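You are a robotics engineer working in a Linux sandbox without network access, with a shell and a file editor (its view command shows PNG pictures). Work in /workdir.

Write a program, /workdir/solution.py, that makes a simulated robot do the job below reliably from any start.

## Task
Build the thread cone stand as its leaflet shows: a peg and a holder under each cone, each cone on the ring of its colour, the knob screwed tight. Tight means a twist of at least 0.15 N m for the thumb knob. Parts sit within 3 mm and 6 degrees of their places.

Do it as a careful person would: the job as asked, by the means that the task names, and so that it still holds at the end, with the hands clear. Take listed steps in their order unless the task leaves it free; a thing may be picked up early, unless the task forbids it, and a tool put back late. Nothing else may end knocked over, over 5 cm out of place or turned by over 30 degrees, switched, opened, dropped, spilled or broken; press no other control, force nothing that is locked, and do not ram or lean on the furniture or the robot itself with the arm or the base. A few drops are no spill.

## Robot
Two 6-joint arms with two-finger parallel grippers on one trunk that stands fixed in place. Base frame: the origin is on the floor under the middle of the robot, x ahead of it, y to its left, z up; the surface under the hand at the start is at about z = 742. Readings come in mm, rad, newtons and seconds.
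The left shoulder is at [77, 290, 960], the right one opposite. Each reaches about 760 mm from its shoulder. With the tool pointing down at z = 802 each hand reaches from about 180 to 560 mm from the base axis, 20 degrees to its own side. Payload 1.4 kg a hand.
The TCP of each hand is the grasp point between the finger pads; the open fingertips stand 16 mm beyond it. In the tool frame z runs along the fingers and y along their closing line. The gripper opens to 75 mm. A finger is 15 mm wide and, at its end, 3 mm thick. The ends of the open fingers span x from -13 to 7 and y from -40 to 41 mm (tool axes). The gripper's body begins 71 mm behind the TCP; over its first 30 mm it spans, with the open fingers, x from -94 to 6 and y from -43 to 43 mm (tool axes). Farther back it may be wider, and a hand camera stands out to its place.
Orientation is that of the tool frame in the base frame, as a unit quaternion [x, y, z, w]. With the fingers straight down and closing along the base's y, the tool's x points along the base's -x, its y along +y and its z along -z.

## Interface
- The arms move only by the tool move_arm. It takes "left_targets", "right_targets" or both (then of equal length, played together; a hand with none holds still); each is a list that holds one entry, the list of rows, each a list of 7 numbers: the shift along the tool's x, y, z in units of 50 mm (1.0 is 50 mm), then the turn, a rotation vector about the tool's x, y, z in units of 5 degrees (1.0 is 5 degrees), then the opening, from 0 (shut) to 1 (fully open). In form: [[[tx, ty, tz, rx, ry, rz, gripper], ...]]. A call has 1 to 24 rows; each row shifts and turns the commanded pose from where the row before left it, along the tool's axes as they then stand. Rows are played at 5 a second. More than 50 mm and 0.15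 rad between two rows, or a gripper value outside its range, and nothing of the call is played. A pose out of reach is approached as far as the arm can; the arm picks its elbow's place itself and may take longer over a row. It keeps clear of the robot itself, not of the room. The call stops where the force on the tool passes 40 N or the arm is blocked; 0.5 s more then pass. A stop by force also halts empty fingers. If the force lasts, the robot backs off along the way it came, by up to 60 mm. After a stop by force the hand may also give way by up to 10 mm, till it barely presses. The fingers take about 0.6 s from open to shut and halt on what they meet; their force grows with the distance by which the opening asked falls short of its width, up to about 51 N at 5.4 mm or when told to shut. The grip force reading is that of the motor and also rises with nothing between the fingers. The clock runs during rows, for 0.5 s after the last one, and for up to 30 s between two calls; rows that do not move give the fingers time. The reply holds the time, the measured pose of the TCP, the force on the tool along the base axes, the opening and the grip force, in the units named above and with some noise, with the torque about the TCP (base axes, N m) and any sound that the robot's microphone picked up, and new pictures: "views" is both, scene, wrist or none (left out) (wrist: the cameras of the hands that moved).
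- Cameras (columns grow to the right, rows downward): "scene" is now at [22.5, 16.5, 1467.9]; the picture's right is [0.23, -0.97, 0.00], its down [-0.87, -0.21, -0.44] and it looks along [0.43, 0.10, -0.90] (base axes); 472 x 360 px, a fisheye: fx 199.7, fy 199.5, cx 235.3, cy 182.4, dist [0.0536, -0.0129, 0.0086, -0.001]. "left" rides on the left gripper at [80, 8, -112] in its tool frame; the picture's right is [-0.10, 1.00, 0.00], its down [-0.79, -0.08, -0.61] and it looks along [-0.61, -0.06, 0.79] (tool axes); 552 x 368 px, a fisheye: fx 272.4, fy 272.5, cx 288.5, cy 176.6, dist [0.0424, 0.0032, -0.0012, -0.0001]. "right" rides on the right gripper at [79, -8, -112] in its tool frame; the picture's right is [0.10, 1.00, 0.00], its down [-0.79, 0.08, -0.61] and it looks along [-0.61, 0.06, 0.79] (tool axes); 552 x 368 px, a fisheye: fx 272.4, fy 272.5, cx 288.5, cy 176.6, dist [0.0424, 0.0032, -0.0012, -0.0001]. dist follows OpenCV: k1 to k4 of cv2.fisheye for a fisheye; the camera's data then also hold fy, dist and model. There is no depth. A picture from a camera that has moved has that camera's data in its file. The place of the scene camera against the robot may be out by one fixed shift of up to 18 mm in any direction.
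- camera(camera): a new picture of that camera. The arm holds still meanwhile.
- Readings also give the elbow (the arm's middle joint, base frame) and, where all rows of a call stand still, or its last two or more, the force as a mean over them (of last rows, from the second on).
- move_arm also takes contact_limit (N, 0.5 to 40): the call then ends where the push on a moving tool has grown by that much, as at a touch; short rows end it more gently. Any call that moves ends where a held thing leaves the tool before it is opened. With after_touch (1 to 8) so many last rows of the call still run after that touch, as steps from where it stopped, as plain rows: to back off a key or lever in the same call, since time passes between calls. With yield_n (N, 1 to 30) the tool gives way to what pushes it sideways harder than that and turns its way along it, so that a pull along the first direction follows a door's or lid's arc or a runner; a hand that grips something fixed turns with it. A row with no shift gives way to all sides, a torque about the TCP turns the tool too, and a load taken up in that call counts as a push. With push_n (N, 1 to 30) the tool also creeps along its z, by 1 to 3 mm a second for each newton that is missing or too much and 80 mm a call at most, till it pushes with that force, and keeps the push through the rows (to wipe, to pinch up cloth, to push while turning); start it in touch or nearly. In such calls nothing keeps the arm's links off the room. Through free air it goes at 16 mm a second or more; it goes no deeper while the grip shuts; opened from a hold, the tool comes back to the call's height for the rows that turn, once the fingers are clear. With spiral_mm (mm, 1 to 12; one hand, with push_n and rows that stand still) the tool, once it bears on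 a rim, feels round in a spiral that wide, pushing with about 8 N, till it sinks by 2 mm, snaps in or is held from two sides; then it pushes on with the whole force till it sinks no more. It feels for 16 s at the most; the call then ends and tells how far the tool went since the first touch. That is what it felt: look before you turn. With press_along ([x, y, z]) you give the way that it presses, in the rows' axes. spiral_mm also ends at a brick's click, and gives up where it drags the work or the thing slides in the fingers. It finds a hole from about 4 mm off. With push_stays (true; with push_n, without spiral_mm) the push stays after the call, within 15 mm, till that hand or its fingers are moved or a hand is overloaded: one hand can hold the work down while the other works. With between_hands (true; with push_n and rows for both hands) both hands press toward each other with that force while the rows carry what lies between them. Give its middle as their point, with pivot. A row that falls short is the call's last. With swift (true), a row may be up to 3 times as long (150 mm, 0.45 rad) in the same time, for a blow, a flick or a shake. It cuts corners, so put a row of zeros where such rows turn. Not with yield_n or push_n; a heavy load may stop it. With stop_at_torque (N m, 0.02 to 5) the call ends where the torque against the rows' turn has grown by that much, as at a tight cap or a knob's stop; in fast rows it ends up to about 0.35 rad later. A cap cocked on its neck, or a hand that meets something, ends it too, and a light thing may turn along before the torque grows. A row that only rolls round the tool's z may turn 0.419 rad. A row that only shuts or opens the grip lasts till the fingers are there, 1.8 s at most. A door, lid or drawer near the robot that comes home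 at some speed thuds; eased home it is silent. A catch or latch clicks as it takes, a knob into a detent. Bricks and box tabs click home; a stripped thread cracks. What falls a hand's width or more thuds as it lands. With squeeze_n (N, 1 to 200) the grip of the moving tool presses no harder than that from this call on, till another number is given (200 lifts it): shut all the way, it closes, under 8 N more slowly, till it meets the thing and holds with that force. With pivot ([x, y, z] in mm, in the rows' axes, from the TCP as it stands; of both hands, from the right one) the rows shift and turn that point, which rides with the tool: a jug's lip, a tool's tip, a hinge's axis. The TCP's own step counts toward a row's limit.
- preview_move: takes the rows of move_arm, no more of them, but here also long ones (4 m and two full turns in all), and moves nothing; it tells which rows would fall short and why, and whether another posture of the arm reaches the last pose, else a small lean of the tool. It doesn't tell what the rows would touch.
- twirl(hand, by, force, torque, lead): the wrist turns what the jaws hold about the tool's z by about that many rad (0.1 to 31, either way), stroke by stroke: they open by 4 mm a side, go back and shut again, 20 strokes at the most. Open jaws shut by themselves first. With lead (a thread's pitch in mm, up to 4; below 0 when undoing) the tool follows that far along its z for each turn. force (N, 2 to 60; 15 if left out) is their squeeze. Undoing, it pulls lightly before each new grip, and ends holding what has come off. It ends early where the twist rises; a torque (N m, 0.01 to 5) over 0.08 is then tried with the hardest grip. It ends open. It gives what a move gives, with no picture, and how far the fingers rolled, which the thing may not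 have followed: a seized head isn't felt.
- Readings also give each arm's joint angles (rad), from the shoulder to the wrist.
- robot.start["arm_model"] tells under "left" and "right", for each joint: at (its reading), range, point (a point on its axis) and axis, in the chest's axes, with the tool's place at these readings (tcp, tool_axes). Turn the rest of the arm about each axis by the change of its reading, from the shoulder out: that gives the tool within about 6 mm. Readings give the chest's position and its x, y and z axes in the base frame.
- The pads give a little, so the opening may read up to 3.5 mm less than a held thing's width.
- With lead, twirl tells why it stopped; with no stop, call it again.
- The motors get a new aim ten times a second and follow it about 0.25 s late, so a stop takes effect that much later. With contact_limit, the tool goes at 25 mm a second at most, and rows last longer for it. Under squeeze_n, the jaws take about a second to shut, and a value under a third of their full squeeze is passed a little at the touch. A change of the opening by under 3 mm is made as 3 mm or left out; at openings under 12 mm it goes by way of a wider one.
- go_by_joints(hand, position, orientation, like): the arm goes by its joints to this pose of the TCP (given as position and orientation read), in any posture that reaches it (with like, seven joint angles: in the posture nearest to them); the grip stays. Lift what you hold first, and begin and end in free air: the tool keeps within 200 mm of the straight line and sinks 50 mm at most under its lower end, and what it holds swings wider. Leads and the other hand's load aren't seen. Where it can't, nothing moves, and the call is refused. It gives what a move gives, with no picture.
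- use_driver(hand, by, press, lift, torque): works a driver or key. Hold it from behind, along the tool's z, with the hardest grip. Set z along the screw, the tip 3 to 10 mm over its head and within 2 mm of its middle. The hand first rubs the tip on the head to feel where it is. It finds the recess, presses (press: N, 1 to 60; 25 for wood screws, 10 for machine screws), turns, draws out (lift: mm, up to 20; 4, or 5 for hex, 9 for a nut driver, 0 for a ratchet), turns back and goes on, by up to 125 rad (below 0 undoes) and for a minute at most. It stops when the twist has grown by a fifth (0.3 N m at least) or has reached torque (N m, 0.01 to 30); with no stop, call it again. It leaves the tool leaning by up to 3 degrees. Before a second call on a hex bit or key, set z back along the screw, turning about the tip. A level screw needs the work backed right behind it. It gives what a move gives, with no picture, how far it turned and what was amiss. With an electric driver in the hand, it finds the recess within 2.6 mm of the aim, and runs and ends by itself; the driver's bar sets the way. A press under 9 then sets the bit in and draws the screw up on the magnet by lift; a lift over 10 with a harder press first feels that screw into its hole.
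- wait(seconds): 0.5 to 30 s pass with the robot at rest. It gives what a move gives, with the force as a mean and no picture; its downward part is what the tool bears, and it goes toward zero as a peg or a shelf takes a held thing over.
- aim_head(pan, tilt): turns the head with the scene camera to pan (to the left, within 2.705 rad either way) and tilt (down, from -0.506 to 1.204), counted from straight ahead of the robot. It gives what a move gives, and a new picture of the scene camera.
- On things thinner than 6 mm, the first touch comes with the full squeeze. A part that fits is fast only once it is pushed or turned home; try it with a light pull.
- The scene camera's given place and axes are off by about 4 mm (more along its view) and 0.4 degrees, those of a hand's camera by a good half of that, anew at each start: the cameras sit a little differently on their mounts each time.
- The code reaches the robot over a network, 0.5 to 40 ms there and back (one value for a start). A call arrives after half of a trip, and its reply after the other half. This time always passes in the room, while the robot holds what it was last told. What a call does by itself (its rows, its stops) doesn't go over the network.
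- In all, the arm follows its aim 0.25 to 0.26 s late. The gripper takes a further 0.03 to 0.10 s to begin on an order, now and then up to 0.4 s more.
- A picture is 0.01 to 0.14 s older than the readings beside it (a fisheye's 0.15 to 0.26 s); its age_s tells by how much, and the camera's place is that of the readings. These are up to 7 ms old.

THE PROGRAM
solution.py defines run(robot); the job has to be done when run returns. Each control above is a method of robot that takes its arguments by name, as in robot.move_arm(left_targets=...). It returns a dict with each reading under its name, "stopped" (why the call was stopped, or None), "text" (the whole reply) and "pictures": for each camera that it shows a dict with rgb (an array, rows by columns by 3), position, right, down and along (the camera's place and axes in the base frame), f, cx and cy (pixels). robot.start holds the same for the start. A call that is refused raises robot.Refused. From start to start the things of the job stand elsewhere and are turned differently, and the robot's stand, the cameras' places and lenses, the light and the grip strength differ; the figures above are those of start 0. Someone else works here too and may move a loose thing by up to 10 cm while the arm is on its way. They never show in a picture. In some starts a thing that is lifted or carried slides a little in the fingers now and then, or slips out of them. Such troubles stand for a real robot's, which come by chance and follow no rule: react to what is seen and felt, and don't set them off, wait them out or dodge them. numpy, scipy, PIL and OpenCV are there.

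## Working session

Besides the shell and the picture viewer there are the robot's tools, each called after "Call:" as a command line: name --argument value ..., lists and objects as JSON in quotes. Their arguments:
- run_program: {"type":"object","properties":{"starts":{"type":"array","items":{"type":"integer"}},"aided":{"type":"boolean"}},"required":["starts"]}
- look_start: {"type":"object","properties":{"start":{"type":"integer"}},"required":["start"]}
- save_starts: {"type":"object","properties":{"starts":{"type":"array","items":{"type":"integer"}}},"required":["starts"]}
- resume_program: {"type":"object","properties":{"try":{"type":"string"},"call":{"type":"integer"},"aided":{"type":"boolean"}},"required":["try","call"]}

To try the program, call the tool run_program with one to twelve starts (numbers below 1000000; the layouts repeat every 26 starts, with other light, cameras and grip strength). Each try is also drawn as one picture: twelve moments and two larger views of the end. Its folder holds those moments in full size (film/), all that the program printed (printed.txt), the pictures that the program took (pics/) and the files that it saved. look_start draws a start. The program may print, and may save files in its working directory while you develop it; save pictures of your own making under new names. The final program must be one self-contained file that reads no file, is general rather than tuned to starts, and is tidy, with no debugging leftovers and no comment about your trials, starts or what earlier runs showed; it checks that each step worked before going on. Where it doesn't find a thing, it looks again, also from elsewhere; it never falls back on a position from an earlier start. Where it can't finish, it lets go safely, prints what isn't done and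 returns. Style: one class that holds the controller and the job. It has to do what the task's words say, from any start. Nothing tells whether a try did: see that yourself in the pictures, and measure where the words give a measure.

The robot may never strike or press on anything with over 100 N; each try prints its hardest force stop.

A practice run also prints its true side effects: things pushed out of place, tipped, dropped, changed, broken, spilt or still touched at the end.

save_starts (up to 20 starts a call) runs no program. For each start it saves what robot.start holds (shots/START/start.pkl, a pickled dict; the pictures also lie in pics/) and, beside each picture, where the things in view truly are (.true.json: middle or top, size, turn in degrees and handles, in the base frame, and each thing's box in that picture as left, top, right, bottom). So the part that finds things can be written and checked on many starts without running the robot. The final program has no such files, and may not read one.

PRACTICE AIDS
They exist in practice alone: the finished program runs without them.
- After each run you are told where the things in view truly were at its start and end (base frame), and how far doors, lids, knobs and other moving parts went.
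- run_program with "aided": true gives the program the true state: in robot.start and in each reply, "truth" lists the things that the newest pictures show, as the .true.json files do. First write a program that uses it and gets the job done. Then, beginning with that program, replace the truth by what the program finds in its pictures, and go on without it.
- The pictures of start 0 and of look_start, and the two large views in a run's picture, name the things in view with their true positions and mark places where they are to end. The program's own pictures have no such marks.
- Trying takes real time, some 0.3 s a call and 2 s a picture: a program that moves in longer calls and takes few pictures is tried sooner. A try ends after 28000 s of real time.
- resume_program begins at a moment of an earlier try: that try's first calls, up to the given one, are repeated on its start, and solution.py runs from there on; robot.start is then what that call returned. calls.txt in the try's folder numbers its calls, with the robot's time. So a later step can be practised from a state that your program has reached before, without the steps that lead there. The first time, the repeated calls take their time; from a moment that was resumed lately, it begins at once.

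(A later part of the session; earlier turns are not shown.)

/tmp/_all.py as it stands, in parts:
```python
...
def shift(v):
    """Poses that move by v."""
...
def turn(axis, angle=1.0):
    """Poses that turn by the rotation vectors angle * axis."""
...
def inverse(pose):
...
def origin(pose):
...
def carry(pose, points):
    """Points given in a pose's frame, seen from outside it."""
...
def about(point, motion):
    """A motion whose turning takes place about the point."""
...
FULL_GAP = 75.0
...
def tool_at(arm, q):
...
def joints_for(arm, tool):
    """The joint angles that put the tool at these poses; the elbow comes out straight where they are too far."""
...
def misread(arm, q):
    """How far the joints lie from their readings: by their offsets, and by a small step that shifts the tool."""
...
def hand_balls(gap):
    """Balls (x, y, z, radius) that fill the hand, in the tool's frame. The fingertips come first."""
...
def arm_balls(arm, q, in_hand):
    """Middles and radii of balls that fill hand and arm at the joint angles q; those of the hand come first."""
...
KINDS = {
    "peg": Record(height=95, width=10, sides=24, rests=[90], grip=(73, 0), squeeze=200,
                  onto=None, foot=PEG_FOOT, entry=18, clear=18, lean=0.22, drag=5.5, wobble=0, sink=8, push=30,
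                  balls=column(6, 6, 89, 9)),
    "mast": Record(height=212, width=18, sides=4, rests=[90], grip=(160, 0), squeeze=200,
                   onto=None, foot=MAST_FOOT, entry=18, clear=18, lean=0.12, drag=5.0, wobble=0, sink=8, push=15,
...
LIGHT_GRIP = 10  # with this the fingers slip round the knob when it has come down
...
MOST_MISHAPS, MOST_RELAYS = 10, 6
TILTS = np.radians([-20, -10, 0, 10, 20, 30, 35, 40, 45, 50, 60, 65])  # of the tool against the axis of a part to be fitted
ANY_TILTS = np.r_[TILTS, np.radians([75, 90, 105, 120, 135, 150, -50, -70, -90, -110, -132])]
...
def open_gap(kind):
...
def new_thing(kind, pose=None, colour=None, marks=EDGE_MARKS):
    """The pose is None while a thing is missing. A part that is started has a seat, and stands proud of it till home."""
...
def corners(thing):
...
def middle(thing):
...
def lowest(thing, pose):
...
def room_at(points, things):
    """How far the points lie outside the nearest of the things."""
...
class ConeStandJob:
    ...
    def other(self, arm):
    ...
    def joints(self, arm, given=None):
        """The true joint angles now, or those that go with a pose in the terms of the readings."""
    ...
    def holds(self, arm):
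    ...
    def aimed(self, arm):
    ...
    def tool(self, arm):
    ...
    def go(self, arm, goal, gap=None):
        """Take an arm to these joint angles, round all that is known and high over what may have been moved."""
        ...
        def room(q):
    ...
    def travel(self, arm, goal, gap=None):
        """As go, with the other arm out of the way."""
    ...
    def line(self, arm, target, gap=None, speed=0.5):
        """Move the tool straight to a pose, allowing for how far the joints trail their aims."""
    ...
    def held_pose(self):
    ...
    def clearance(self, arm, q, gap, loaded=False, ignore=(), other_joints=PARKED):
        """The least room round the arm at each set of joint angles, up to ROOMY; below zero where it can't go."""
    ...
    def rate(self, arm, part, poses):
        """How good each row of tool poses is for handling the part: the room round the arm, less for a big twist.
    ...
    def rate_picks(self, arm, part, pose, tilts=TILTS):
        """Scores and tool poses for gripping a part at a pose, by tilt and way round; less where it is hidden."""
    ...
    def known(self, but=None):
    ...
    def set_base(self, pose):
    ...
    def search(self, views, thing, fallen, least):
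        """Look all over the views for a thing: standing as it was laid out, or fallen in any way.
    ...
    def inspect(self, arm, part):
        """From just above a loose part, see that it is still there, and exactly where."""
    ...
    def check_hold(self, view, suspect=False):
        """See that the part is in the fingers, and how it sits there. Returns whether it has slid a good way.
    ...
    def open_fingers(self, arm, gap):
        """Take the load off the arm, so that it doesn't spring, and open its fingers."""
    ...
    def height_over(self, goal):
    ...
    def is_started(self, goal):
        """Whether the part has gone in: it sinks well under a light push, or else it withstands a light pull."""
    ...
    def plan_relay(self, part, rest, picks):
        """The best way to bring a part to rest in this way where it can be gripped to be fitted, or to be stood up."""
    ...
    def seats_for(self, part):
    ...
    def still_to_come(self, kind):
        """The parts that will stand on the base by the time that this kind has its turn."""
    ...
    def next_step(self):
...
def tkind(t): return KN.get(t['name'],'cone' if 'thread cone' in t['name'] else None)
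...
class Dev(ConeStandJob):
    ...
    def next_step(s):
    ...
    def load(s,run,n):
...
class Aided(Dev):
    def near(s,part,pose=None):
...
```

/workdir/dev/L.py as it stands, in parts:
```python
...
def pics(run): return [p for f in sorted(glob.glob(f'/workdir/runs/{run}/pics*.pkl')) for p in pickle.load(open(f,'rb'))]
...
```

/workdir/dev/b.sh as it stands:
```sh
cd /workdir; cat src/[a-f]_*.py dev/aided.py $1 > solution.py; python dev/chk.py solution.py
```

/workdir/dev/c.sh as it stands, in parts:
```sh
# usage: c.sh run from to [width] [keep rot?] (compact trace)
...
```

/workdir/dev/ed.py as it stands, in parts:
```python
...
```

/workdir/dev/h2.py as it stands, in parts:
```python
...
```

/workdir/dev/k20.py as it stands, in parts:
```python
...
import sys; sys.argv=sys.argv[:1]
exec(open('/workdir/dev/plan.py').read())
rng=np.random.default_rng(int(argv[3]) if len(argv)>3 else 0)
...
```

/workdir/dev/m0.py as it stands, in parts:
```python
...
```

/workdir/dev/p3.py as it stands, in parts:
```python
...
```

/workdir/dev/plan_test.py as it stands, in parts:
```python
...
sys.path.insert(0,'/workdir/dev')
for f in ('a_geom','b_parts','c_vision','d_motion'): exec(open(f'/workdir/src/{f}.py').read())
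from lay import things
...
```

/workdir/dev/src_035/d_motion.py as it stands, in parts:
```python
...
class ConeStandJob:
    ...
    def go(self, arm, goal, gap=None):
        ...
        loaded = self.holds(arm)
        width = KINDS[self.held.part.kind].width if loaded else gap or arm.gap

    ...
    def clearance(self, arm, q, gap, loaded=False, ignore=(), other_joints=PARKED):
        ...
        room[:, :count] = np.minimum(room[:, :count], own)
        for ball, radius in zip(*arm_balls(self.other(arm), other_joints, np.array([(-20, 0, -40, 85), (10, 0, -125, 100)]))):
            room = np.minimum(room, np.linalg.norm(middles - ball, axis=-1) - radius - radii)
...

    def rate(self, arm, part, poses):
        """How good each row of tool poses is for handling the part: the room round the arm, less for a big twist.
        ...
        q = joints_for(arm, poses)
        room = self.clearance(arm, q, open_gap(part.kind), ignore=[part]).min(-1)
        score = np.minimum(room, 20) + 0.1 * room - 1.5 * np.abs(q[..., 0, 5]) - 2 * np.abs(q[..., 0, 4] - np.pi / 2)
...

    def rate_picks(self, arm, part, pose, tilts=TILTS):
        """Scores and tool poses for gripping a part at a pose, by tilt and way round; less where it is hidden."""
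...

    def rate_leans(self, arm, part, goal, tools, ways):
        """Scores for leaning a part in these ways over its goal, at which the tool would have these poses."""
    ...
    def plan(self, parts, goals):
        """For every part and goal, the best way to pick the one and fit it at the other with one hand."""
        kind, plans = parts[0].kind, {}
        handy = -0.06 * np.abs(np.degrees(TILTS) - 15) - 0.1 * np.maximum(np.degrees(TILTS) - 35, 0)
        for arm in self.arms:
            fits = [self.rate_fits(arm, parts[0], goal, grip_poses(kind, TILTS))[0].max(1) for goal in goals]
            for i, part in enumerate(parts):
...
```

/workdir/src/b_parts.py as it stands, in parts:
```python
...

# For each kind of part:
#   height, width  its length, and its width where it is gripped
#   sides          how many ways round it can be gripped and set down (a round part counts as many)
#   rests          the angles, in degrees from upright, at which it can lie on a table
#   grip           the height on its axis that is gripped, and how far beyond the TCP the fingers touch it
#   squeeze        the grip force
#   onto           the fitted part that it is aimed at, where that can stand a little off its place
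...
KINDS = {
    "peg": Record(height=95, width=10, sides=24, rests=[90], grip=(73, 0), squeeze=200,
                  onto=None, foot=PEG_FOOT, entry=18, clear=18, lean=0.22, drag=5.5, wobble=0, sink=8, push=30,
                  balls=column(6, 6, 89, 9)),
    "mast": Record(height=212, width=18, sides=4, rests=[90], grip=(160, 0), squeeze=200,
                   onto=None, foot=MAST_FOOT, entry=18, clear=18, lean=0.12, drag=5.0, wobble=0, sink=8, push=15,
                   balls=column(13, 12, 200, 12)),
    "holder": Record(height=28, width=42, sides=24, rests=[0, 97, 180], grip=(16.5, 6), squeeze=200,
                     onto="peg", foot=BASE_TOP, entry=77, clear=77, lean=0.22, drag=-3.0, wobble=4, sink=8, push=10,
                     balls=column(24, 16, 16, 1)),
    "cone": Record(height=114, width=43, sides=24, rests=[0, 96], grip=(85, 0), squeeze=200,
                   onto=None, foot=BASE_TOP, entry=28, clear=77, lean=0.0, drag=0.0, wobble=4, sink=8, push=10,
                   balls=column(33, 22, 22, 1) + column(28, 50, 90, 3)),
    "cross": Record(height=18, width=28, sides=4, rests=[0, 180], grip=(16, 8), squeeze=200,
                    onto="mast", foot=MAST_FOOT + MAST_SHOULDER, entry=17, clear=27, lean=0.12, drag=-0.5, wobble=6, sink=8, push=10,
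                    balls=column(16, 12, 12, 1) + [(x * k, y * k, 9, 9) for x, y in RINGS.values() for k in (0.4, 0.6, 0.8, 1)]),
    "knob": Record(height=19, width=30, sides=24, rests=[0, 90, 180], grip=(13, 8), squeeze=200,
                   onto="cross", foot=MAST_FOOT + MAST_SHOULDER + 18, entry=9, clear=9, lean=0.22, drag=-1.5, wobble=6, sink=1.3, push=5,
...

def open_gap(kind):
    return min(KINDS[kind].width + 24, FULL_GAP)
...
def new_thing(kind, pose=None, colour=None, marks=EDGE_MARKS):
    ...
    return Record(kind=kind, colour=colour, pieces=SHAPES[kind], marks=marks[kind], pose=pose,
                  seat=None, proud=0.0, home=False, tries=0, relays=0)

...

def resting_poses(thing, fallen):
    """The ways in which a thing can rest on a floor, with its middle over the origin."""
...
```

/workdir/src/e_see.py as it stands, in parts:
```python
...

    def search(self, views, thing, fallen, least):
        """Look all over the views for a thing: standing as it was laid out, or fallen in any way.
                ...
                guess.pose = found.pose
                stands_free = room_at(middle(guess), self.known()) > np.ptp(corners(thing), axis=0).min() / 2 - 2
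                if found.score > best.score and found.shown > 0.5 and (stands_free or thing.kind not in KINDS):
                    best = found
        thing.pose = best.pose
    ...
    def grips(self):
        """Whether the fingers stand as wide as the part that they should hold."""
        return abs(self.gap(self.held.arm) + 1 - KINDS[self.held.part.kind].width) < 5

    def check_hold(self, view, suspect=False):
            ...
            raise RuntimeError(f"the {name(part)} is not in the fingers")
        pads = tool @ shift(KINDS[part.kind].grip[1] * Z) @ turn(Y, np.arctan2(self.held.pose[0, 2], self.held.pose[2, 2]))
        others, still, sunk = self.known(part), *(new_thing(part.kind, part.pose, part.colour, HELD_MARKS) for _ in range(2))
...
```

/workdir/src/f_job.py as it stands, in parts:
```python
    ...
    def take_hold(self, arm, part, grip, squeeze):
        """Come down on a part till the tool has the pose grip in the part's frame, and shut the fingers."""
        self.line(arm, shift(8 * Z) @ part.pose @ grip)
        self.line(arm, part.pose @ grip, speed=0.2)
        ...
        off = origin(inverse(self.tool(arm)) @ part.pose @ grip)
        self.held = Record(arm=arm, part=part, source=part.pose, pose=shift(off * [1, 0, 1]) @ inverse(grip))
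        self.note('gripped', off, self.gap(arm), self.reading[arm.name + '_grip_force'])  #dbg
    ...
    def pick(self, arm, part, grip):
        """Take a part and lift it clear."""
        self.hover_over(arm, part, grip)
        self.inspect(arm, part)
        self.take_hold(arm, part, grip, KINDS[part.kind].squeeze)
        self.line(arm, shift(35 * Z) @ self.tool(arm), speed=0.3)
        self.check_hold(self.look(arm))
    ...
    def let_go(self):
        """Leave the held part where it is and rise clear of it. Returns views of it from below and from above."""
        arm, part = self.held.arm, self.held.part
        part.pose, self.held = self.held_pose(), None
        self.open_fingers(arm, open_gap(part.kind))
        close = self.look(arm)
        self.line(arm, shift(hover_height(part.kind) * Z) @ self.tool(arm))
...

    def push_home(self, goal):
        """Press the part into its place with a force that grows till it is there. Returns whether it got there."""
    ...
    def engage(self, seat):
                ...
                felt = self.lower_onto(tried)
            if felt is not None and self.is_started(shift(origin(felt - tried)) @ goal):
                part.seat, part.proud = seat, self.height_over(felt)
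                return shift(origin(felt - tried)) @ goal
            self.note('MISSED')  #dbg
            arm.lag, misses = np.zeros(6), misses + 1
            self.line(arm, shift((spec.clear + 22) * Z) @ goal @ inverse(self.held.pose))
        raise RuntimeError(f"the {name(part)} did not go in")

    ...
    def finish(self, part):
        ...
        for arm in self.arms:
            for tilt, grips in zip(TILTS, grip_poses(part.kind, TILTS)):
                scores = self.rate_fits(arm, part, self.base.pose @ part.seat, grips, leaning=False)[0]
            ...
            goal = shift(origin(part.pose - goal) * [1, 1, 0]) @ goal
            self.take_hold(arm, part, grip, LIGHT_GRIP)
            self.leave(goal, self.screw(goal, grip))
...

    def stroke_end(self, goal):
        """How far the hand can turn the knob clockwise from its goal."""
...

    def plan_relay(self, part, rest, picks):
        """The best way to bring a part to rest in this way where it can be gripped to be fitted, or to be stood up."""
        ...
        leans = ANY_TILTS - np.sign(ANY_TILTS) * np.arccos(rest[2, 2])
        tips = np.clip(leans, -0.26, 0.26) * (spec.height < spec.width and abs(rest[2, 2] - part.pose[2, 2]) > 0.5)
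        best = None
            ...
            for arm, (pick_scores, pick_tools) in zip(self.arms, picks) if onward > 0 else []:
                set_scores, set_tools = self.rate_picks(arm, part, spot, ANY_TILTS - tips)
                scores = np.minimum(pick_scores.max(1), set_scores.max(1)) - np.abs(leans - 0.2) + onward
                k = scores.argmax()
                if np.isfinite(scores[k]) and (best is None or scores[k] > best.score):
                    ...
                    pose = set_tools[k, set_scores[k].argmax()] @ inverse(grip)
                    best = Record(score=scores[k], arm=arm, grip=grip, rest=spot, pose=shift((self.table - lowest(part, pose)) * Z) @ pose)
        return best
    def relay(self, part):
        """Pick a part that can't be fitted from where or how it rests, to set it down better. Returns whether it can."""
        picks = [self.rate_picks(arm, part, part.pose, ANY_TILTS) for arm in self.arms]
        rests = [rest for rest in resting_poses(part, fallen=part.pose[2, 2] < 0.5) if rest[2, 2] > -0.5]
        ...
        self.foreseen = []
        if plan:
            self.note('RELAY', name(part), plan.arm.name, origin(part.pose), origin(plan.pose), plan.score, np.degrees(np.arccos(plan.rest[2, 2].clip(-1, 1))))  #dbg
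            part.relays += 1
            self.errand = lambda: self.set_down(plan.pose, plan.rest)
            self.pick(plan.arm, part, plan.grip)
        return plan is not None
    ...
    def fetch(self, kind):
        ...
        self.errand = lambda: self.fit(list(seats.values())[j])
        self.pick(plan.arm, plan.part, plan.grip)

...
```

```bash
cd /workdir; cat > dev/q8.py <<'E'
exec(open('/workdir/dev/sv.py').read())
import re,collections
D=pickle.load(open('/workdir/runs/039_start152/prev.pkl','rb'))
g=Record(side=1,root=shift([60,-300,960])); tr=new_thing('trunk',np.eye(4)); G=collections.defaultdict(list); C=[]
for a,b,gap,t in D:
    m=re.search(r"row 2: the arm would meet the robot's body; short by (\S+) mm and (\S+) rad",t)
    if not m or 'row 1' in t: continue
    c=shift(float(m[1])*X)@b; q=joints_for(g,c); hb=hand_balls(75*gap); mid,rad=arm_balls(g,q,hb); room=(room_at(mid,[tr])-rad)[:-1]; k=room.argmin()
    C.append((c,gap,float(m[2])))
    G[(gap,hb[k,2] if k<len(hb) else k)].append((room[k],mid[k,1],mid[k,2],float(m[2])))
if __name__=='__main__' and 'q8' in sys.argv[0]:
  for k in sorted(G): v=np.array(G[k]); print(k[0],float(k[1]),len(v),np.percentile(v[:,0],[0,25,50,75,100]),'rot',v[:,3].max(),'worst at y,z',v[v[:,0].argmax(),1:3])
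E
python dev/q8.py | cut -c1-1500
```

```text
0.45 -122.0 2 [-8.  -5.1 -2.2  0.7  3.6] rot 0.0 worst at y,z [ 72.3 801. ]
0.45 -121.0 52 [-15.4 -10.   -0.8   6.9  19.5] rot 0.0 worst at y,z [-271.5  832.1]
0.45 -78.0 25 [ 0.5 17.9 19.9 21.9 23.4] rot 0.0 worst at y,z [-22.9 864. ]
0.45 -52.0 64 [ 7.5 16.7 21.8 23.  34.6] rot 0.0 worst at y,z [-184.   877.1]
0.45 -36.0 21 [10.8 15.4 17.  19.4 21.9] rot 0.0 worst at y,z [-370.2  853.4]
0.45 -21.0 15 [ 6.9 15.  16.3 18.6 25.5] rot 0.0 worst at y,z [-346.1  810.2]
0.45 -8.0 6 [ 7.4 15.3 16.9 17.3 18.1] rot 0.0 worst at y,z [ 28.3 799.1]
0.45 4.0 8 [14.3 15.5 17.9 18.9 20.3] rot 0.0 worst at y,z [-20.8 832.7]
0.45 13.0 6 [ 2.6  3.   7.5 13.4 14.8] rot 0.0 worst at y,z [  8.3 824.4]
0.45 58.0 1 [2.8 2.8 2.8 2.8 2.8] rot 0.0 worst at y,z [-27.  886.4]
1 -122.0 2 [4.  4.  4.1 4.1 4.1] rot 0.0 worst at y,z [-68.5 812.6]
1 -121.0 40 [-15.3  -6.8  -1.1   2.7  58.7] rot 0.0 worst at y,z [-291.3  932.7]
1 -78.0 2 [ 5.1  6.7  8.2  9.7 11.2] rot 0.0 worst at y,z [-91.2 821. ]
1 -52.0 76 [-2.6  2.9  4.3  5.8 28.7] rot 0.0 worst at y,z [-214.3  856.2]
1 -36.0 31 [-3.2  1.5  4.2  5.2  7.7] rot 0.0 worst at y,z [135.1 854.7]
1 -21.0 18 [-0.2  3.2  3.9  4.4  6.6] rot 0.0 worst at y,z [-98.2 859.9]
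1 -8.0 9 [-0.4  1.5  1.6  2.8  8.1] rot 0.0 worst at y,z [-397.8  805.8]
1 4.0 11 [0.3 1.7 2.6 3.3 5.9] rot 0.0 worst at y,z [-51.9 809.4]
1 13.0 9 [0.4 1.6 1.9 2.2 5.6] rot 0.0 worst at y,z [ 66.5 854.7]
1 58.0 2 [0.6 0.9 1.2 1.5 1.8] rot 0.0 worst at y,z [113.4 885.9]
```

```bash
cd /workdir; cat > dev/q9.py <<'E'
exec(open('/workdir/dev/sv.py').read())
for r in sorted(glob.glob('/workdir/runs/'+sys.argv[1])):
    run=os.path.basename(r); last=None; o=[]
    if not glob.glob(r+'/pics0.pkl'): continue
    for p in pics(run):
        b=[t for t in p['truth'] if tkind(t)=='base']
        if b:
            v=np.r_[b[0]['centre'][:2],b[0]['yaw']]
            if last is not None and np.abs((v-last+180)%360-180).max()>=4: o.append(f"{n}-{p['n']}:{(v-last).astype(int).tolist()}")
            last=v; n=p['n']
    if o: print(run,*o)
E
python dev/q9.py '03[2-8]*'; rm -f v/a.png; python dev/p3.py 038_139:96,111,125
```

```text
035_start118 324-344:[-1, -4, 4]
035_start120 96-112:[-4, 2, 2]
038_start139 96-112:[-4, 6, 0] 112-115:[6, 39, 10] 380-390:[-4, -4, 2]
```

View /workdir/v/a.png

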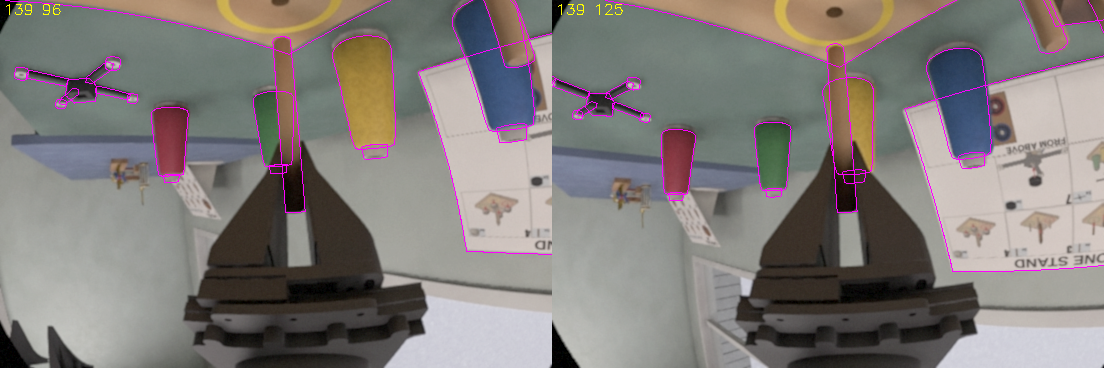

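```bash
cd /workdir; cat > /tmp/t.py <<'E'
exec(open('/workdir/dev/sv.py').read())
P={p['n']:p for p in pics('038_start139')}
j,arm,v=viewat(P[112]); j.check_hold(v,True)
j2,a2,_=viewat(P[115]); goal=j2.aimed(a2)
print(j.joints(arm).round(2).tolist(),origin(j.tool(arm)),'aim',origin(tool_at(arm,j.aimed(arm))))
def follow(arm,path,gap=None,speed=1):
    c=np.vstack([j.aimed(arm),path]); print(c.round(2).tolist())
    q=np.vstack([np.linspace(a,b,14)[1:] for a,b in zip(c,c[1:])])[:16]
    m,r=arm_balls(arm,q,hand_balls(9))
    print(origin(tool_at(arm,q)).round().T)
    for t in j.known(j.held.part):
        room=(room_at(m,[t])-r)
        if room.min()<25 and t.kind!='trunk': print(t.kind,origin(t.pose),room.min(1).round(),room.min(0).argmin()-len(r))
j.follow=follow; j.go(arm,goal)
E
python /tmp/t.py; sed -n 112,116p runs/038_start139/calls.txt
```

```text
[0.93, 1.09, 0.92, 0.3, 1.46, -0.07] [ 449.7 -236.9  838.1] aim [ 452.9 -240.7  862.1]
[[0.93, 1.06, 0.91, 0.31, 1.47, -0.07], [0.93, 1.06, 0.68, 0.58, 1.46, -0.07], [0.76, 0.75, 0.77, 0.72, 1.61, -0.43], [-0.25, 0.2, 1.25, 1.33, 1.77, -1.79]]
[[ 453.  453.  453.  453.  453.  452.  452.  452.  452.  451.  451.  450.  450.  458.  465.  473.]
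 [-241. -241. -241. -241. -241. -240. -240. -240. -239. -239. -238. -238. -237. -228. -220. -211.]
 [ 866.  870.  874.  878.  882.  886.  890.  894.  898.  902.  906.  910.  914.  925.  936.  946.]]
112 232.4 s camera
113 234.0 s move_arm
114 239.3 s move_arm
115 239.3 s camera
116 241.7 s move_arm
```

```bash
cd /workdir; cat > /tmp/t.py <<'E'
exec(open('/workdir/dev/sv.py').read())
P={p['n']:p for p in pics('038_start139')}
for n in (94,96,112,115,125):
    j,arm,v=viewat(P[n]); print(n,origin(j.tool(arm)),'aim',origin(tool_at(arm,j.aimed(arm))),j.reading['left_ft_force'],[(t['centre'],t['tilt'],t['yaw']) for t in P[n]['truth'] if tkind(t)=='base' or tkind(t)=='peg' and t['centre'][1]<-60])
E
python /tmp/t.py;rm -f v/a.png; python dev/p3.py 038_139:112,115
```

```text
94 [620.1  45.3 845.9] aim [621.5  45.6 853. ] [-0.7, -0.2, -1.1] [([401.0, -171.0, 755.0], 0, -16.0), ([465.0, -135.0, 798.0], 0, -135.0)]
96 [ 453.6 -244.6  866.4] aim [ 454.1 -242.2  863.2] [-6.2, 8.0, -0.4] [([401.0, -171.0, 755.0], 0, -16.0), ([465.0, -135.0, 798.0], 0, -135.0), ([436.0, -236.0, 843.0], 1, -106.0)]
112 [ 449.7 -236.9  838.1] aim [ 452.9 -240.7  862.1] [2.2, -3.2, -3.9] [([397.0, -165.0, 755.0], 0, -16.0), ([461.0, -129.0, 798.0], 0, -135.0), ([432.0, -228.0, 812.0], 1, -106.0)]
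115 [ 441.2  460.9 1099.8] aim [ 441.1  461.7 1102.6] [2.0, 0.0, 0.5] [([403.0, -126.0, 755.0], 0, -6.0), ([460.0, -79.0, 798.0], 1, -125.0)]
125 [ 466.6 -192.7  866.8] aim [ 465.3 -192.1  862.3] [0.0, -0.6, 1.2] [([403.0, -126.0, 755.0], 0, -6.0), ([460.0, -79.0, 798.0], 1, -125.0), ([450.0, -184.0, 842.0], 2, -94.0)]
```

View /workdir/v/a.png

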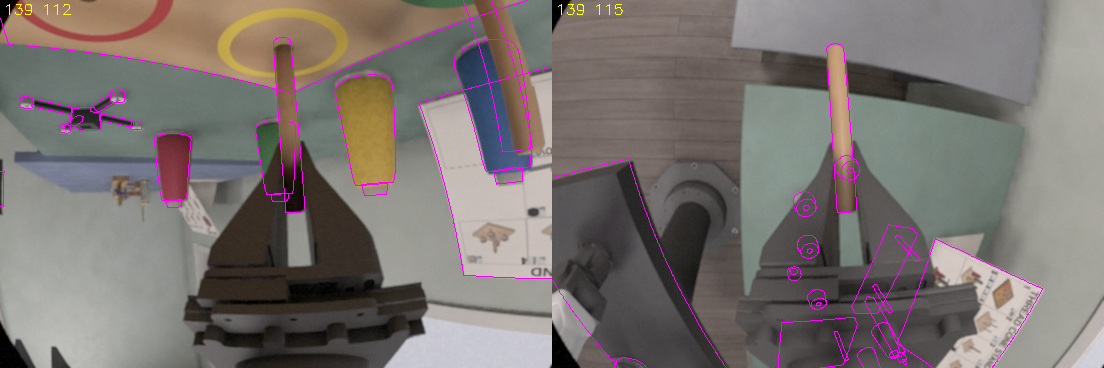

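```bash
cd /workdir; sh dev/c.sh 038_start131 471 504 105 | grep -v '^$'; sh dev/c.sh 038_start154 469 502 105 | grep -v '^$' | cut -c100-; cat dev/plan.py
```

```text
 REPORT co4 cr4 kn6; RELAY green cone right [490.5 -374.3 772] [470.3 -363.7 772] 46.62 96.00; inspect [0.8 -1 0.8] 0.72 0.78 err [-2.7 -1.3 -0.6] tilt 96/96; gripped [-0.4 -0.5 -1.3] 41.90 50.10; hold [0.2 -0.7 0.6] [-0.3 0.1 0.1] 0.71 0.81 err [-3.1 -1.4 0.6] tilt 97/97 -> [-3.5 -2.4 0.4] tilt 97.; set down [-1.1 -2.3 -0.9] F [-0.1 2 5]; RELAY green cone right [469.1 -366 772] [425 -315 742] 47.94 0.00; inspect [4.9 -0.2 0.9] 0.83 1.00 err [-2.9 -1.2 -0.6] tilt 96/96; gripped [-0.5 -0.9 -0.8] 43.40 49.50; hold [-0.4 -0.2 -0] [-0.4 0.1 -0] 0.78 0.71 err [-3.7 0.1 1.1] tilt 96/96 -> [-3.3 0 0.7] tilt 95.9/96 ; set down [0.7 1.3 2.7] F [-0.2 1.2 6.6];
504 ===== green cone left 65.00 36.52 [425.7 -313.7 742] green;
.8 2.8 0] tilt 0 base [328 -38 761] 81; RELAY green cone right [283.6 -228.6 798] [398.1 -365.5 772] 44.20 96.00; inspect [-0.8 -3.5 -3.6] 0.53 1.00 err [-2 2.3 23.4] tilt 96/96; gripped [-0.5 -0 -1] 40.00 60.10; hold [-0.4 -0.1 0.6] [0.1 0 -0] 0.59 0.44 err [-1.8 2.2 23.2] tilt 96/96 -> [-2.1 2.7 22.7] tilt 96/96 ; set down [10.7 4 13.5] F [-5.3 -4.3 27.5]; RELAY green cone right [408.8 -361.6 772] [390 -280 742] 50.08 0.00; inspect [0.4 -2.2 1.7] 0.87 1.00 err [0.5 1.2 2.8] tilt 96/96; gripped [-0.3 0.3 1.5] 42.10 60.00; hold [0.7 0.1 0.6] [0.2 -0.1 0] 0.82 0.81 err [1.1 0.5 2.8] tilt 96.4/96 -> [1.2 1 1.9] tilt 96.4/96 ga; set down [0.2 -0.3 0.7] F [-0.6 1.8 -0.2];

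exec(open('/workdir/dev/V.py').read())
if len(sys.argv)>2: exec(sys.argv[2])
class P(ConeStandJob):
    def note(s,*a):
        if a[0]=='=====': s.o.append(f"{a[1].split()[-1][:2]}{a[2][0].upper()}{a[3]:.0f}"+(f"[{a[4]:.0f}]" if a[4]<5 else ""))
        if a[0]=='===== FINISH': s.o.append(f'F{a[2][0].upper()}{a[3]:.0f}/{a[4]:.0f}')
        if a[0]=='RELAY': s.o.append(f"RELAY-{a[1][:3]}{a[-1]:.0f}")
    def pick(s,arm,part,grip):
        lifts = shift(np.outer(np.linspace(0, hover_height(part.kind), 4), Z))
        r=s.clearance(arm,joints_for(arm,lifts@part.pose@grip),open_gap(part.kind),ignore=[part]).min()
        if r<15: s.o[-1]+=f"({r:.0f})"
        s.held=Record(arm=arm,part=part,pose=inverse(grip))
    def fit(s,seat):
        s.held.part.seat=seat; s.held.part.home=not(s.held.part.kind=='knob' or s.held.part.kind=='peg' and s.held.pose[2,2]>-.8); s.set_base(s.base.pose); s.held=None
    def hover_over(s,arm,part,grip): part.home=True; raise KeyError
    def finish(s,part):
        try: ConeStandJob.finish(s,part)
        except KeyError: pass
    def set_down(s,spot,rest): s.held.part.pose=rest; s.held=None
def mk(n,cls=P):
    st=pickle.load(open(f'/workdir/shots/{n}/start.pkl','rb')); j=cls(Record(start=st)); j.o=[]
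    T=tthings(laythings(n)); j.base=[t for t in T if t.kind=='base'][0]; j.table=j.base.pose[2,3]
    if not any(t.kind=='rack' for t in T): T.append(new_thing('rack',[t for t in T if t.kind=='mast'][0].pose@shift([-100,0,-6])))
    j.rack=[t for t in T if t.kind=='rack'][0]
    j.leaflet.pose=shift([-8,-5,j.table-742])@pickle.load(open('/workdir/dev/leaflets.pkl','rb'))[n]
    j.things=[j.trunk,j.leaflet]+T; return j
if 'plan' in sys.argv[0]:
 for n in eval(sys.argv[1]):
    j=mk(n)
    try:
        k=0
        while j.undone() and k<50: j.next_step(); k+=1
    except RuntimeError as e: j.o.append(str(e))
    print(n,*j.o,flush=True)
```

```bash
cd /workdir; cat > /tmp/e1.py <<'E'
exec(open('/workdir/dev/ed.py').read())
# stuck peg counts as started
sub('f_job','''            if felt is not None and self.is_started(shift(origin(felt - tried)) @ goal):
                part.seat, part.proud = seat, self.height_over(felt)
                return shift(origin(felt - tried)) @ goal
            self.note('MISSED')  #dbg
            arm.lag, misses = np.zeros(6), misses + 1
            self.line(arm, shift((spec.clear + 22) * Z) @ goal @ inverse(self.held.pose))
''','''            felt = None if felt is None else shift(origin(felt - tried)) @ goal
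            if felt is None or not self.is_started(felt):
                self.note('MISSED')  #dbg
                felt, misses = None if self.comes_away(goal) else goal, misses + 1
            if felt is not None:
                part.seat, part.proud = seat, self.height_over(felt)
                return felt
''')
sub('f_job','''    def push_home(self, goal):''','''    def comes_away(self, goal):
        """Lift the part after a miss. One that its hole holds back has gone in after all."""
        arm, spec = self.held.arm, KINDS[self.held.part.kind]
        arm.lag = np.zeros(6)
        self.line(arm, shift((spec.clear + 22) * Z) @ goal @ inverse(self.held.pose))
        if spec.push > 10 and self.height_over(goal) < spec.entry + 2:
            self.note('STUCK', self.height_over(goal))  #dbg
            arm.lag = np.zeros(6)
            return False
        return True

    def push_home(self, goal):''')
# the robot's own keep-out
sub('d_motion','''        for ball, radius in zip(*arm_balls(self.other(arm)''','''        close = middles[:, :count, 0].min(1) < 240
        if close.any():
            room[close, 0] = np.minimum(room[close, 0], room_by_readings(arm, q[possible][close]))
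        for ball, radius in zip(*arm_balls(self.other(arm)''')
sub('b_parts','''def resting_poses(''','''def room_by_readings(arm, q):
    """The room between hand and trunk as the robot reckons it to keep clear: by its readings, with open fingers."""
    balls = hand_balls(FULL_GAP)[:-1]
    middles = carry(tool_at(arm.given, q - misread(arm, q)), balls[:, :3])
    return (room_at(middles, [new_thing("trunk", np.eye(4))]) - balls[:, 3]).min(1) - 4


def resting_poses(''')
# floor under a fallen part
sub('e_see','''                stands_free = room_at(middle(guess), self.known()) > np.ptp(corners(thing), axis=0).min() / 2 - 2
                if found.score > best.score and found.shown > 0.5 and (stands_free or thing.kind not in KINDS):
''','''                if found.score > best.score and found.shown > 0.5 and (thing.kind not in KINDS or self.can_rest(guess)):
''')
sub('e_see','''    def search(self''','''    def can_rest(self, part):
        """Whether a part at its pose is clear of all else, and has the table or a thing under it."""
        under = np.r_[middle(part)[:2], lowest(part, part.pose) - 8]
        return (room_at(middle(part), self.known()) > np.ptp(corners(part), axis=0).min() / 2 - 2 - 8 * (part.kind == "cone")
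                and (under[2] < self.table or room_at(under, self.known()) < 0))

    def search(self''')
E
python /tmp/e1.py; sh dev/b.sh dev/m0.py
cat > dev/q10.py <<'E'
import sys; argv=sys.argv[:]; sys.argv=sys.argv[:1]
exec(open('/workdir/dev/plan.py').read())
if len(argv)>2: exec(argv[2])
out=[]
for seed in eval(argv[1]):
    rng=np.random.default_rng(seed); kind='cone'; j=mk(seed%26); t0=time.time()
    for k in list(KINDS)[:list(KINDS).index(kind)+1]:
        ps=[t for t in j.things if t.kind==k]; ps=[ps[i] for i in rng.permutation(len(ps))]
        for t in ps[:rng.integers(len(ps))] if k==kind else ps:
            s=j.seats_for(t); t.seat=max(s,key=lambda s:(j.base.pose@s)[0,3]); t.home=True
    j.set_base(j.base.pose); part=ps[-1]; rest=list(resting_poses(part,True))[1]
    pts=np.vstack([corners(part),(part.pieces[0].corners[32:64]+part.pieces[0].corners[64:96])/2])
    free=lambda P:room_at(carry(P,pts),j.known(part)).min()>0
    while True:
        P=shift([*origin(part.pose)[:2],j.table])@turn(Z,rng.uniform(0,6.3))@shift([rng.uniform(0,90),0,0])@rest
        if free(P): break
    apex=carry(P,287*Z); sg=rng.choice([-1,1])
    for _ in range(int(rng.uniform(0,160))):
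        Q=about(apex,turn(Z,sg/230))@P
        if not free(Q): break
        P=Q
    part.pose=P; m0=middle(part)[:2].round(); near=min(j.known(part),key=lambda t:room_at(carry(P,pts),[t]).min())
    if m0[0]<150: continue
    for t in ps[:-1]: t.home=True
    plan=j.plan; loose=j.loose; j.loose=lambda:[part]
    try:
        k=0
        while not part.home and k<30: j.next_step(); k+=1
        out.append('+'+''.join(x[9:]+'>' for x in j.o if 'RELAY' in x and '(' in x))
    except RuntimeError as e: out.append(f"FAIL{seed}{m0}{P[:2,2]}{near.kind}{room_at(carry(P,pts),[near]).min():.0f}r{part.relays}")
print(*out,flush=True)
E
time (python dev/q10.py 'range(0,60,2)' > /tmp/a.txt & python dev/q10.py 'range(1,60,2)'; wait; cat /tmp/a.txt)
```

```text
unused time
+0(1)> + + + + +0(10)> + +0(3)> FAIL17[ 512. -164.][-0.9  0.5]cone0r0 FAIL19[ 641. -134.][ 1.  -0.2]leaflet26r0 FAIL21[ 770. -356.][0.8 0.5]cone187r0 + +96(3)>0(10)> FAIL27[ 174. -129.][0.8 0.6]trunk15r0 +96(12)> +96(2)> +0(10)> + +0(5)> FAIL39[724. -91.][0.2 1. ]leaflet17r0 FAIL41[230.  -6.][-1.   0.2]cone2r0 + + FAIL47[ 656. -100.][0.6 0.8]leaflet1r0 + + +0(2)> + FAIL57[ 552. -213.][-0.2  1. ]base0r0 +96(10)>
+ +0(4)> + +0(10)> +0(14)> +0(5)> FAIL12[664.  12.][0.7 0.7]leaflet8r0 + FAIL16[666. -67.][1.  0.1]leaflet12r0 + +96(10)> + +0(5)> + +96(6)> +96(2)> + +96(13)> + + + +0(8)> FAIL44[688. -78.][0.3 0.9]leaflet0r0 + +0(3)> FAIL50[ 410. -235.][-0.4 -0.9]cone1r0 + +96(2)> +0(6)> +0(5)>
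real	4m10.285s
user	6m56.377s
sys	0m9.562s
```

```bash
cd /workdir; S='[12,16,17,19,21,27,39,41,44,47,50,57]'; f(){ echo "$1: $(python dev/q10.py $S "$1" | sed 's/\[[^]]*\]//g')"; }; 
( f "open_gap=lambda k:53"; f "open_gap=lambda k:62;KINDS['cone'].grip=(55,0);hover_height=lambda k:69" ; f "open_gap=lambda k:53;hover_height=lambda k:40" ) > /tmp/a.txt &
f "open_gap=lambda k:68;KINDS['cone'].grip=(20,0);hover_height=lambda k:69"; f "open_gap=lambda k:34;KINDS['cone'].grip=(110,0)";  f "open_gap=lambda k:51;KINDS['cone'].grip=(95,10)"; wait; cat /tmp/a.txt
```

```text
open_gap=lambda k:68;KINDS['cone'].grip=(20,0);hover_height=lambda k:69: +96(6)>96(14)> + + +96(10)> +96(6)> FAIL27trunk15r0 FAIL39leaflet17r0 +96(6)> +96(8)> FAIL47leaflet1r0 +96(15)> +96(1)>
open_gap=lambda k:34;KINDS['cone'].grip=(110,0): FAIL12leaflet8r0 FAIL16leaflet12r0 FAIL17cone0r0 +96(5)> FAIL21cone187r0 + FAIL39leaflet17r0 FAIL41cone2r0 +96(0)> FAIL47leaflet1r0 + FAIL57base0r0
open_gap=lambda k:51;KINDS['cone'].grip=(95,10): +96(5)> +96(4)> FAIL17cone0r0 +96(4)> FAIL21cone187r0 + +96(2)> FAIL41cone2r0 +96(4)> FAIL47leaflet1r0 +0(5)> +0(1)>
open_gap=lambda k:53: FAIL12leaflet8r0 FAIL16leaflet12r0 +96(2)> FAIL19leaflet26r0 FAIL21cone187r0 FAIL27trunk15r0 FAIL39leaflet17r0 FAIL41cone2r0 FAIL44leaflet0r0 FAIL47leaflet1r0 FAIL50cone1r0 FAIL57base0r0
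open_gap=lambda k:62;KINDS['cone'].grip=(55,0);hover_height=lambda k:69: +96(2)>0(13)> +96(14)> + +96(6)> +96(3)> FAIL27trunk15r0 FAIL39leaflet17r0 FAIL41cone2r0 +96(5)> FAIL47leaflet1r0 FAIL50cone1r0 +96(2)>
open_gap=lambda k:53;hover_height=lambda k:40: FAIL12leaflet8r0 FAIL16leaflet12r0 +96(2)> FAIL19leaflet26r0 FAIL21cone187r0 +0(3)> FAIL39leaflet17r0 FAIL41cone2r0 FAIL44leaflet0r0 FAIL47leaflet1r0 FAIL50cone1r0 FAIL57base0r0
```

```bash
cd /workdir; cat > /tmp/e1.py <<'E'
exec(open('/workdir/dev/ed.py').read())
import re
sub('b_parts','''# For each kind of part:
#   height, width  its length, and its width where it is gripped
''','''def hold(at, beyond, width, play=24):
    """A place to grip a part: its height on the axis, how far beyond the TCP it lies, and the part's width there."""
    return Record(at=at, beyond=beyond, width=width, gap=width + play)


# For each kind of part:
#   height         its length
#   holds          where it is gripped to be fitted; then other places, for getting it out of where it has fallen
''')
sub('b_parts','''#   grip           the height on its axis that is gripped, and how far beyond the TCP the fingers touch it
''','')
sub('b_parts','height=95, width=10, sides=24, rests=[90], grip=(73, 0), squeeze=200,','height=95, holds=[hold(73, 0, 10), hold(47, 6, 10, 14), hold(15, 6, 10, 14)],\n                  sides=24, rests=[90], squeeze=200,')
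sub('b_parts','height=212, width=18, sides=4, rests=[90], grip=(160, 0), squeeze=200,','height=212, holds=[hold(160, 0, 18), hold(100, 6, 18, 16), hold(35, 6, 18, 16)],\n                   sides=4, rests=[90], squeeze=200,')
sub('b_parts','height=28, width=42, sides=24, rests=[0, 97, 180], grip=(16.5, 6), squeeze=200,','height=28, holds=[hold(16.5, 6, 42), hold(16.5, 9, 42, 14)], sides=24, rests=[0, 97, 180], squeeze=200,')
sub('b_parts','height=114, width=43, sides=24, rests=[0, 96], grip=(85, 0), squeeze=200,','height=114, holds=[hold(85, 0, 43), hold(93, 8, 41, 14), hold(55, 4, 50, 16), hold(22, 4, 56, 16)],\n                   sides=24, rests=[0, 96], squeeze=20,')
sub('b_parts','height=18, width=28, sides=4, rests=[0, 180], grip=(16, 8), squeeze=200,','height=18, holds=[hold(16, 8, 28)], sides=4, rests=[0, 180], squeeze=200,')
sub('b_parts','height=19, width=30, sides=24, rests=[0, 90, 180], grip=(13, 8), squeeze=200,','height=19, holds=[hold(13, 8, 30), hold(13, 9, 30, 14)], sides=24, rests=[0, 90, 180], squeeze=200,')
between('b_parts','def open_gap(kind):','def stroke','''def usual_hold(part):
    return KINDS[part.kind].holds[0]


def hover_height(part):
    """How far the hand rises from its grip till the fingertips are well over the part's top."""
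    return KINDS[part.kind].height - usual_hold(part).at - usual_hold(part).beyond + 40


def grip_poses(part, tilts=TILTS, place=None):
    """The tool's poses in a part's frame, for each tilt against the part's axis and each way round."""
    sides, place = KINDS[part.kind].sides, place or usual_hold(part)
    rounds = turn(Z, np.arange(sides) * 2 * np.pi / sides)
    return rounds @ (shift(place.at * Z) @ turn(Y, np.pi - tilts) @ shift(-place.beyond * Z))[:, None]


''')
for f in ('d_motion','e_see','f_job'):
    p=f'/workdir/src/{f}.py'; s=open(p).read().replace('hover_height(part.kind)','hover_height(part)').replace('grip_poses(part.kind, TILTS)','grip_poses(part)'); open(p,'w').write(s)
sub('d_motion','width = KINDS[self.held.part.kind].width if loaded','width = self.held.place.width if loaded')
sub('d_motion','def rate(self, arm, part, poses):','def rate(self, arm, part, poses, place=None):')
sub('d_motion','self.clearance(arm, q, open_gap(part.kind), ignore=[part])','self.clearance(arm, q, (place or usual_hold(part)).gap, ignore=[part])')
between('d_motion','    def rate_picks','    def rate_leans','''    def rate_picks(self, arm, part, pose, tilts=TILTS, place=None):
        """Scores and tool poses for gripping a part at a pose, by tilt and way round.

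        They are lower where the part is hidden from the hand's camera, and near grips that have failed.
        """
        tools = pose @ grip_poses(part, tilts, place)
        too_deep = lowest(part, pose) - origin(tools @ shift(18.5 * Z))[..., 2:]
        tools = tools @ shift(-np.clip(too_deep, 0, 12) * Z)
        lifts = shift(np.outer(np.linspace(0, hover_height(part), 4), Z))
        scores = self.rate(arm, part, lifts @ tools[:, :, None], place)
        sights = np.linspace(origin(lifts[-1] @ tools[scores > 0] @ arm.mount), origin(tools[scores > 0]), 12)
        scores[scores > 0] *= np.where(room_at(sights[:-1], self.known(part)).min(0) > 0, 1, 0.4)
        for failed in part.failed_grips:
            near = np.linalg.norm((tools - failed) * [1, 1, 1, 0.02], axis=(-2, -1)) < 0.8
            scores[near] -= 0.6 * np.abs(scores[near])
        return scores, tools

''')
sub('d_motion','''        kind, plans = parts[0].kind, {}
''','''        plans = {}
''')
sub('d_motion','grip_poses(kind, TILTS)','grip_poses(parts[0])')
sub('b_parts','tries=0, relays=0)','tries=0, relays=0, failed_grips=[])')
sub('e_see','KINDS[self.held.part.kind].width) < 5','self.held.place.width) < 5')
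sub('e_see','KINDS[part.kind].grip[1] * Z','self.held.place.beyond * Z')
between('f_job','    def hover_over','        self.line(arm, shift(8 * Z)','''    def hover_over(self, arm, part, grip, place):
        self.travel(arm, joints_for(arm, shift(hover_height(part) * Z) @ part.pose @ grip), place.gap)

    def take_hold(self, arm, part, grip, place, squeeze):
        """Come down on a part till the tool has the pose grip in the part's frame, and shut the fingers."""
''')
sub('f_job','Record(arm=arm, part=part, source=part.pose,','Record(arm=arm, part=part, place=place, source=part.pose,')
between('f_job','    def pick(','        self.line(arm, shift(35','''    def pick(self, arm, part, grip, place):
        """Take a part and lift it clear."""
        part.failed_grips.append(part.pose @ grip)
        self.hover_over(arm, part, grip, place)
        self.inspect(arm, part)
        self.take_hold(arm, part, grip, place, KINDS[part.kind].squeeze)
        part.failed_grips.clear()
''')
sub('f_job','''        arm, part = self.held.arm, self.held.part
        part.pose, self.held = self.held_pose(), None
        self.open_fingers(arm, open_gap(part.kind))
''','''        arm, part, gap = self.held.arm, self.held.part, self.held.place.gap
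        part.pose, self.held = self.held_pose(), None
        self.open_fingers(arm, gap)
''')
sub('f_job','''            arm, part = self.held.arm, self.held.part
            part.pose = part.seat = self.held = None
            self.open_fingers(arm, open_gap(part.kind))
''','''            arm, part, gap = self.held.arm, self.held.part, self.held.place.gap
            part.pose = part.seat = self.held = None
            self.open_fingers(arm, gap)
''')
sub('f_job','''        self.hover_over(arm, part, grip)
        if not self.check_seat''','''        self.hover_over(arm, part, grip, usual_hold(part))
        if not self.check_seat''')
sub('f_job','self.take_hold(arm, part, grip, LIGHT_GRIP)','self.take_hold(arm, part, grip, usual_hold(part), LIGHT_GRIP)')
sub('f_job','''            self.take_hold(arm, part, grip, KINDS[part.kind].squeeze)
            self.leave''','''            self.take_hold(arm, part, grip, usual_hold(part), KINDS[part.kind].squeeze)
            self.leave''')
sub('f_job','def plan_relay(self, part, rest, picks):','def plan_relay(self, part, rest, picks, place):')
sub('f_job','(spec.height < spec.width and','(spec.height < place.width and')
sub('f_job','self.rate_picks(arm, part, spot, ANY_TILTS - tips)','self.rate_picks(arm, part, spot, ANY_TILTS - tips, place)')
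between('f_job','        picks = [self.rate_picks(arm, part, part.pose, ANY_TILTS) for arm','        if plan:','''        spec, fallen = KINDS[part.kind], part.pose[2, 2] < 0.5
        if part.relays == MOST_RELAYS or not fallen and 0 not in spec.rests:
            return False
        plan = None
        for place in spec.holds if fallen else spec.holds[:1]:
            picks = [self.rate_picks(arm, part, part.pose, ANY_TILTS, place) for arm in self.arms]
            self.foreseen = self.still_to_come(part.kind)
            for rest in resting_poses(part, fallen) if np.isfinite([scores for scores, _ in picks]).any() else []:
                if rest[2, 2] > -0.5 and (rest[2, 2] < 0.5 or place is usual_hold(part)) and not (plan and plan.ease > 18):
                    plan = max(filter(None, [plan, self.plan_relay(part, rest, picks, place)]), key=lambda way: way.ease, default=None)
            self.foreseen = []
''')
sub('f_job','self.pick(plan.arm, part, plan.grip)','self.pick(plan.arm, part, plan.grip, plan.place)')
sub('f_job','self.pick(plan.arm, plan.part, plan.grip)','self.pick(plan.arm, plan.part, plan.grip, usual_hold(plan.part))')
sub('f_job','''                scores = np.minimum(pick_scores.max(1), set_scores.max(1)) - np.abs(leans - 0.2) + onward
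''','''                ease = np.minimum(pick_scores.max(1), set_scores.max(1))
                scores = ease - np.abs(leans - 0.2) + onward
''')
sub('f_job','''best = Record(score=scores[k], arm=arm, grip=grip, rest=spot, pose=shift''','''best = Record(score=scores[k], ease=ease[k], arm=arm, grip=grip, place=place, rest=spot,
                                  pose=shift''')
sub('f_job',"origin(plan.pose), plan.score, np.deg","origin(plan.pose), plan.ease, plan.place.at, np.deg")
sub('dev/plan.py','def pick(s,arm,part,grip):','def pick(s,arm,part,grip,place):')
sub('dev/plan.py','hover_height(part.kind)','hover_height(part)')
sub('dev/plan.py','open_gap(part.kind)','place.gap')
sub('dev/plan.py','part=part,pose','part=part,place=place,pose')
sub('dev/plan.py','def hover_over(s,arm,part,grip)','def hover_over(s,arm,part,grip,place)')
E
python /tmp/e1.py; sh dev/b.sh dev/m0.py; grep -n "open_gap\|\.width\|\.grip\[" src/*.py | cut -c1-120;  time (python dev/q10.py '[12,16,17,19,21,27]' > /tmp/a.txt & python dev/q10.py '[39,41,44,47,50,57,1]'; wait; cat /tmp/a.txt)
```

```text
unused time
src/d_motion.py:113:        width = self.held.place.width if loaded else gap or arm.gap
src/e_see.py:258:        return abs(self.gap(self.held.arm) + 1 - self.held.place.width) < 5
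src/f_job.py:315:        tips = np.clip(leans, -0.26, 0.26) * (spec.height < place.width and abs(rest[2, 2] - part.pose[
+96(1)> +96(6)> +96(10)> FAIL47[ 656. -100.][0.6 0.8]leaflet1r0 +96(13)> +96(1)> +
+96(5)> + + +96(8)> +96(8)> +96(8)>
real	0m17.855s
user	0m29.418s
sys	0m0.855s
```

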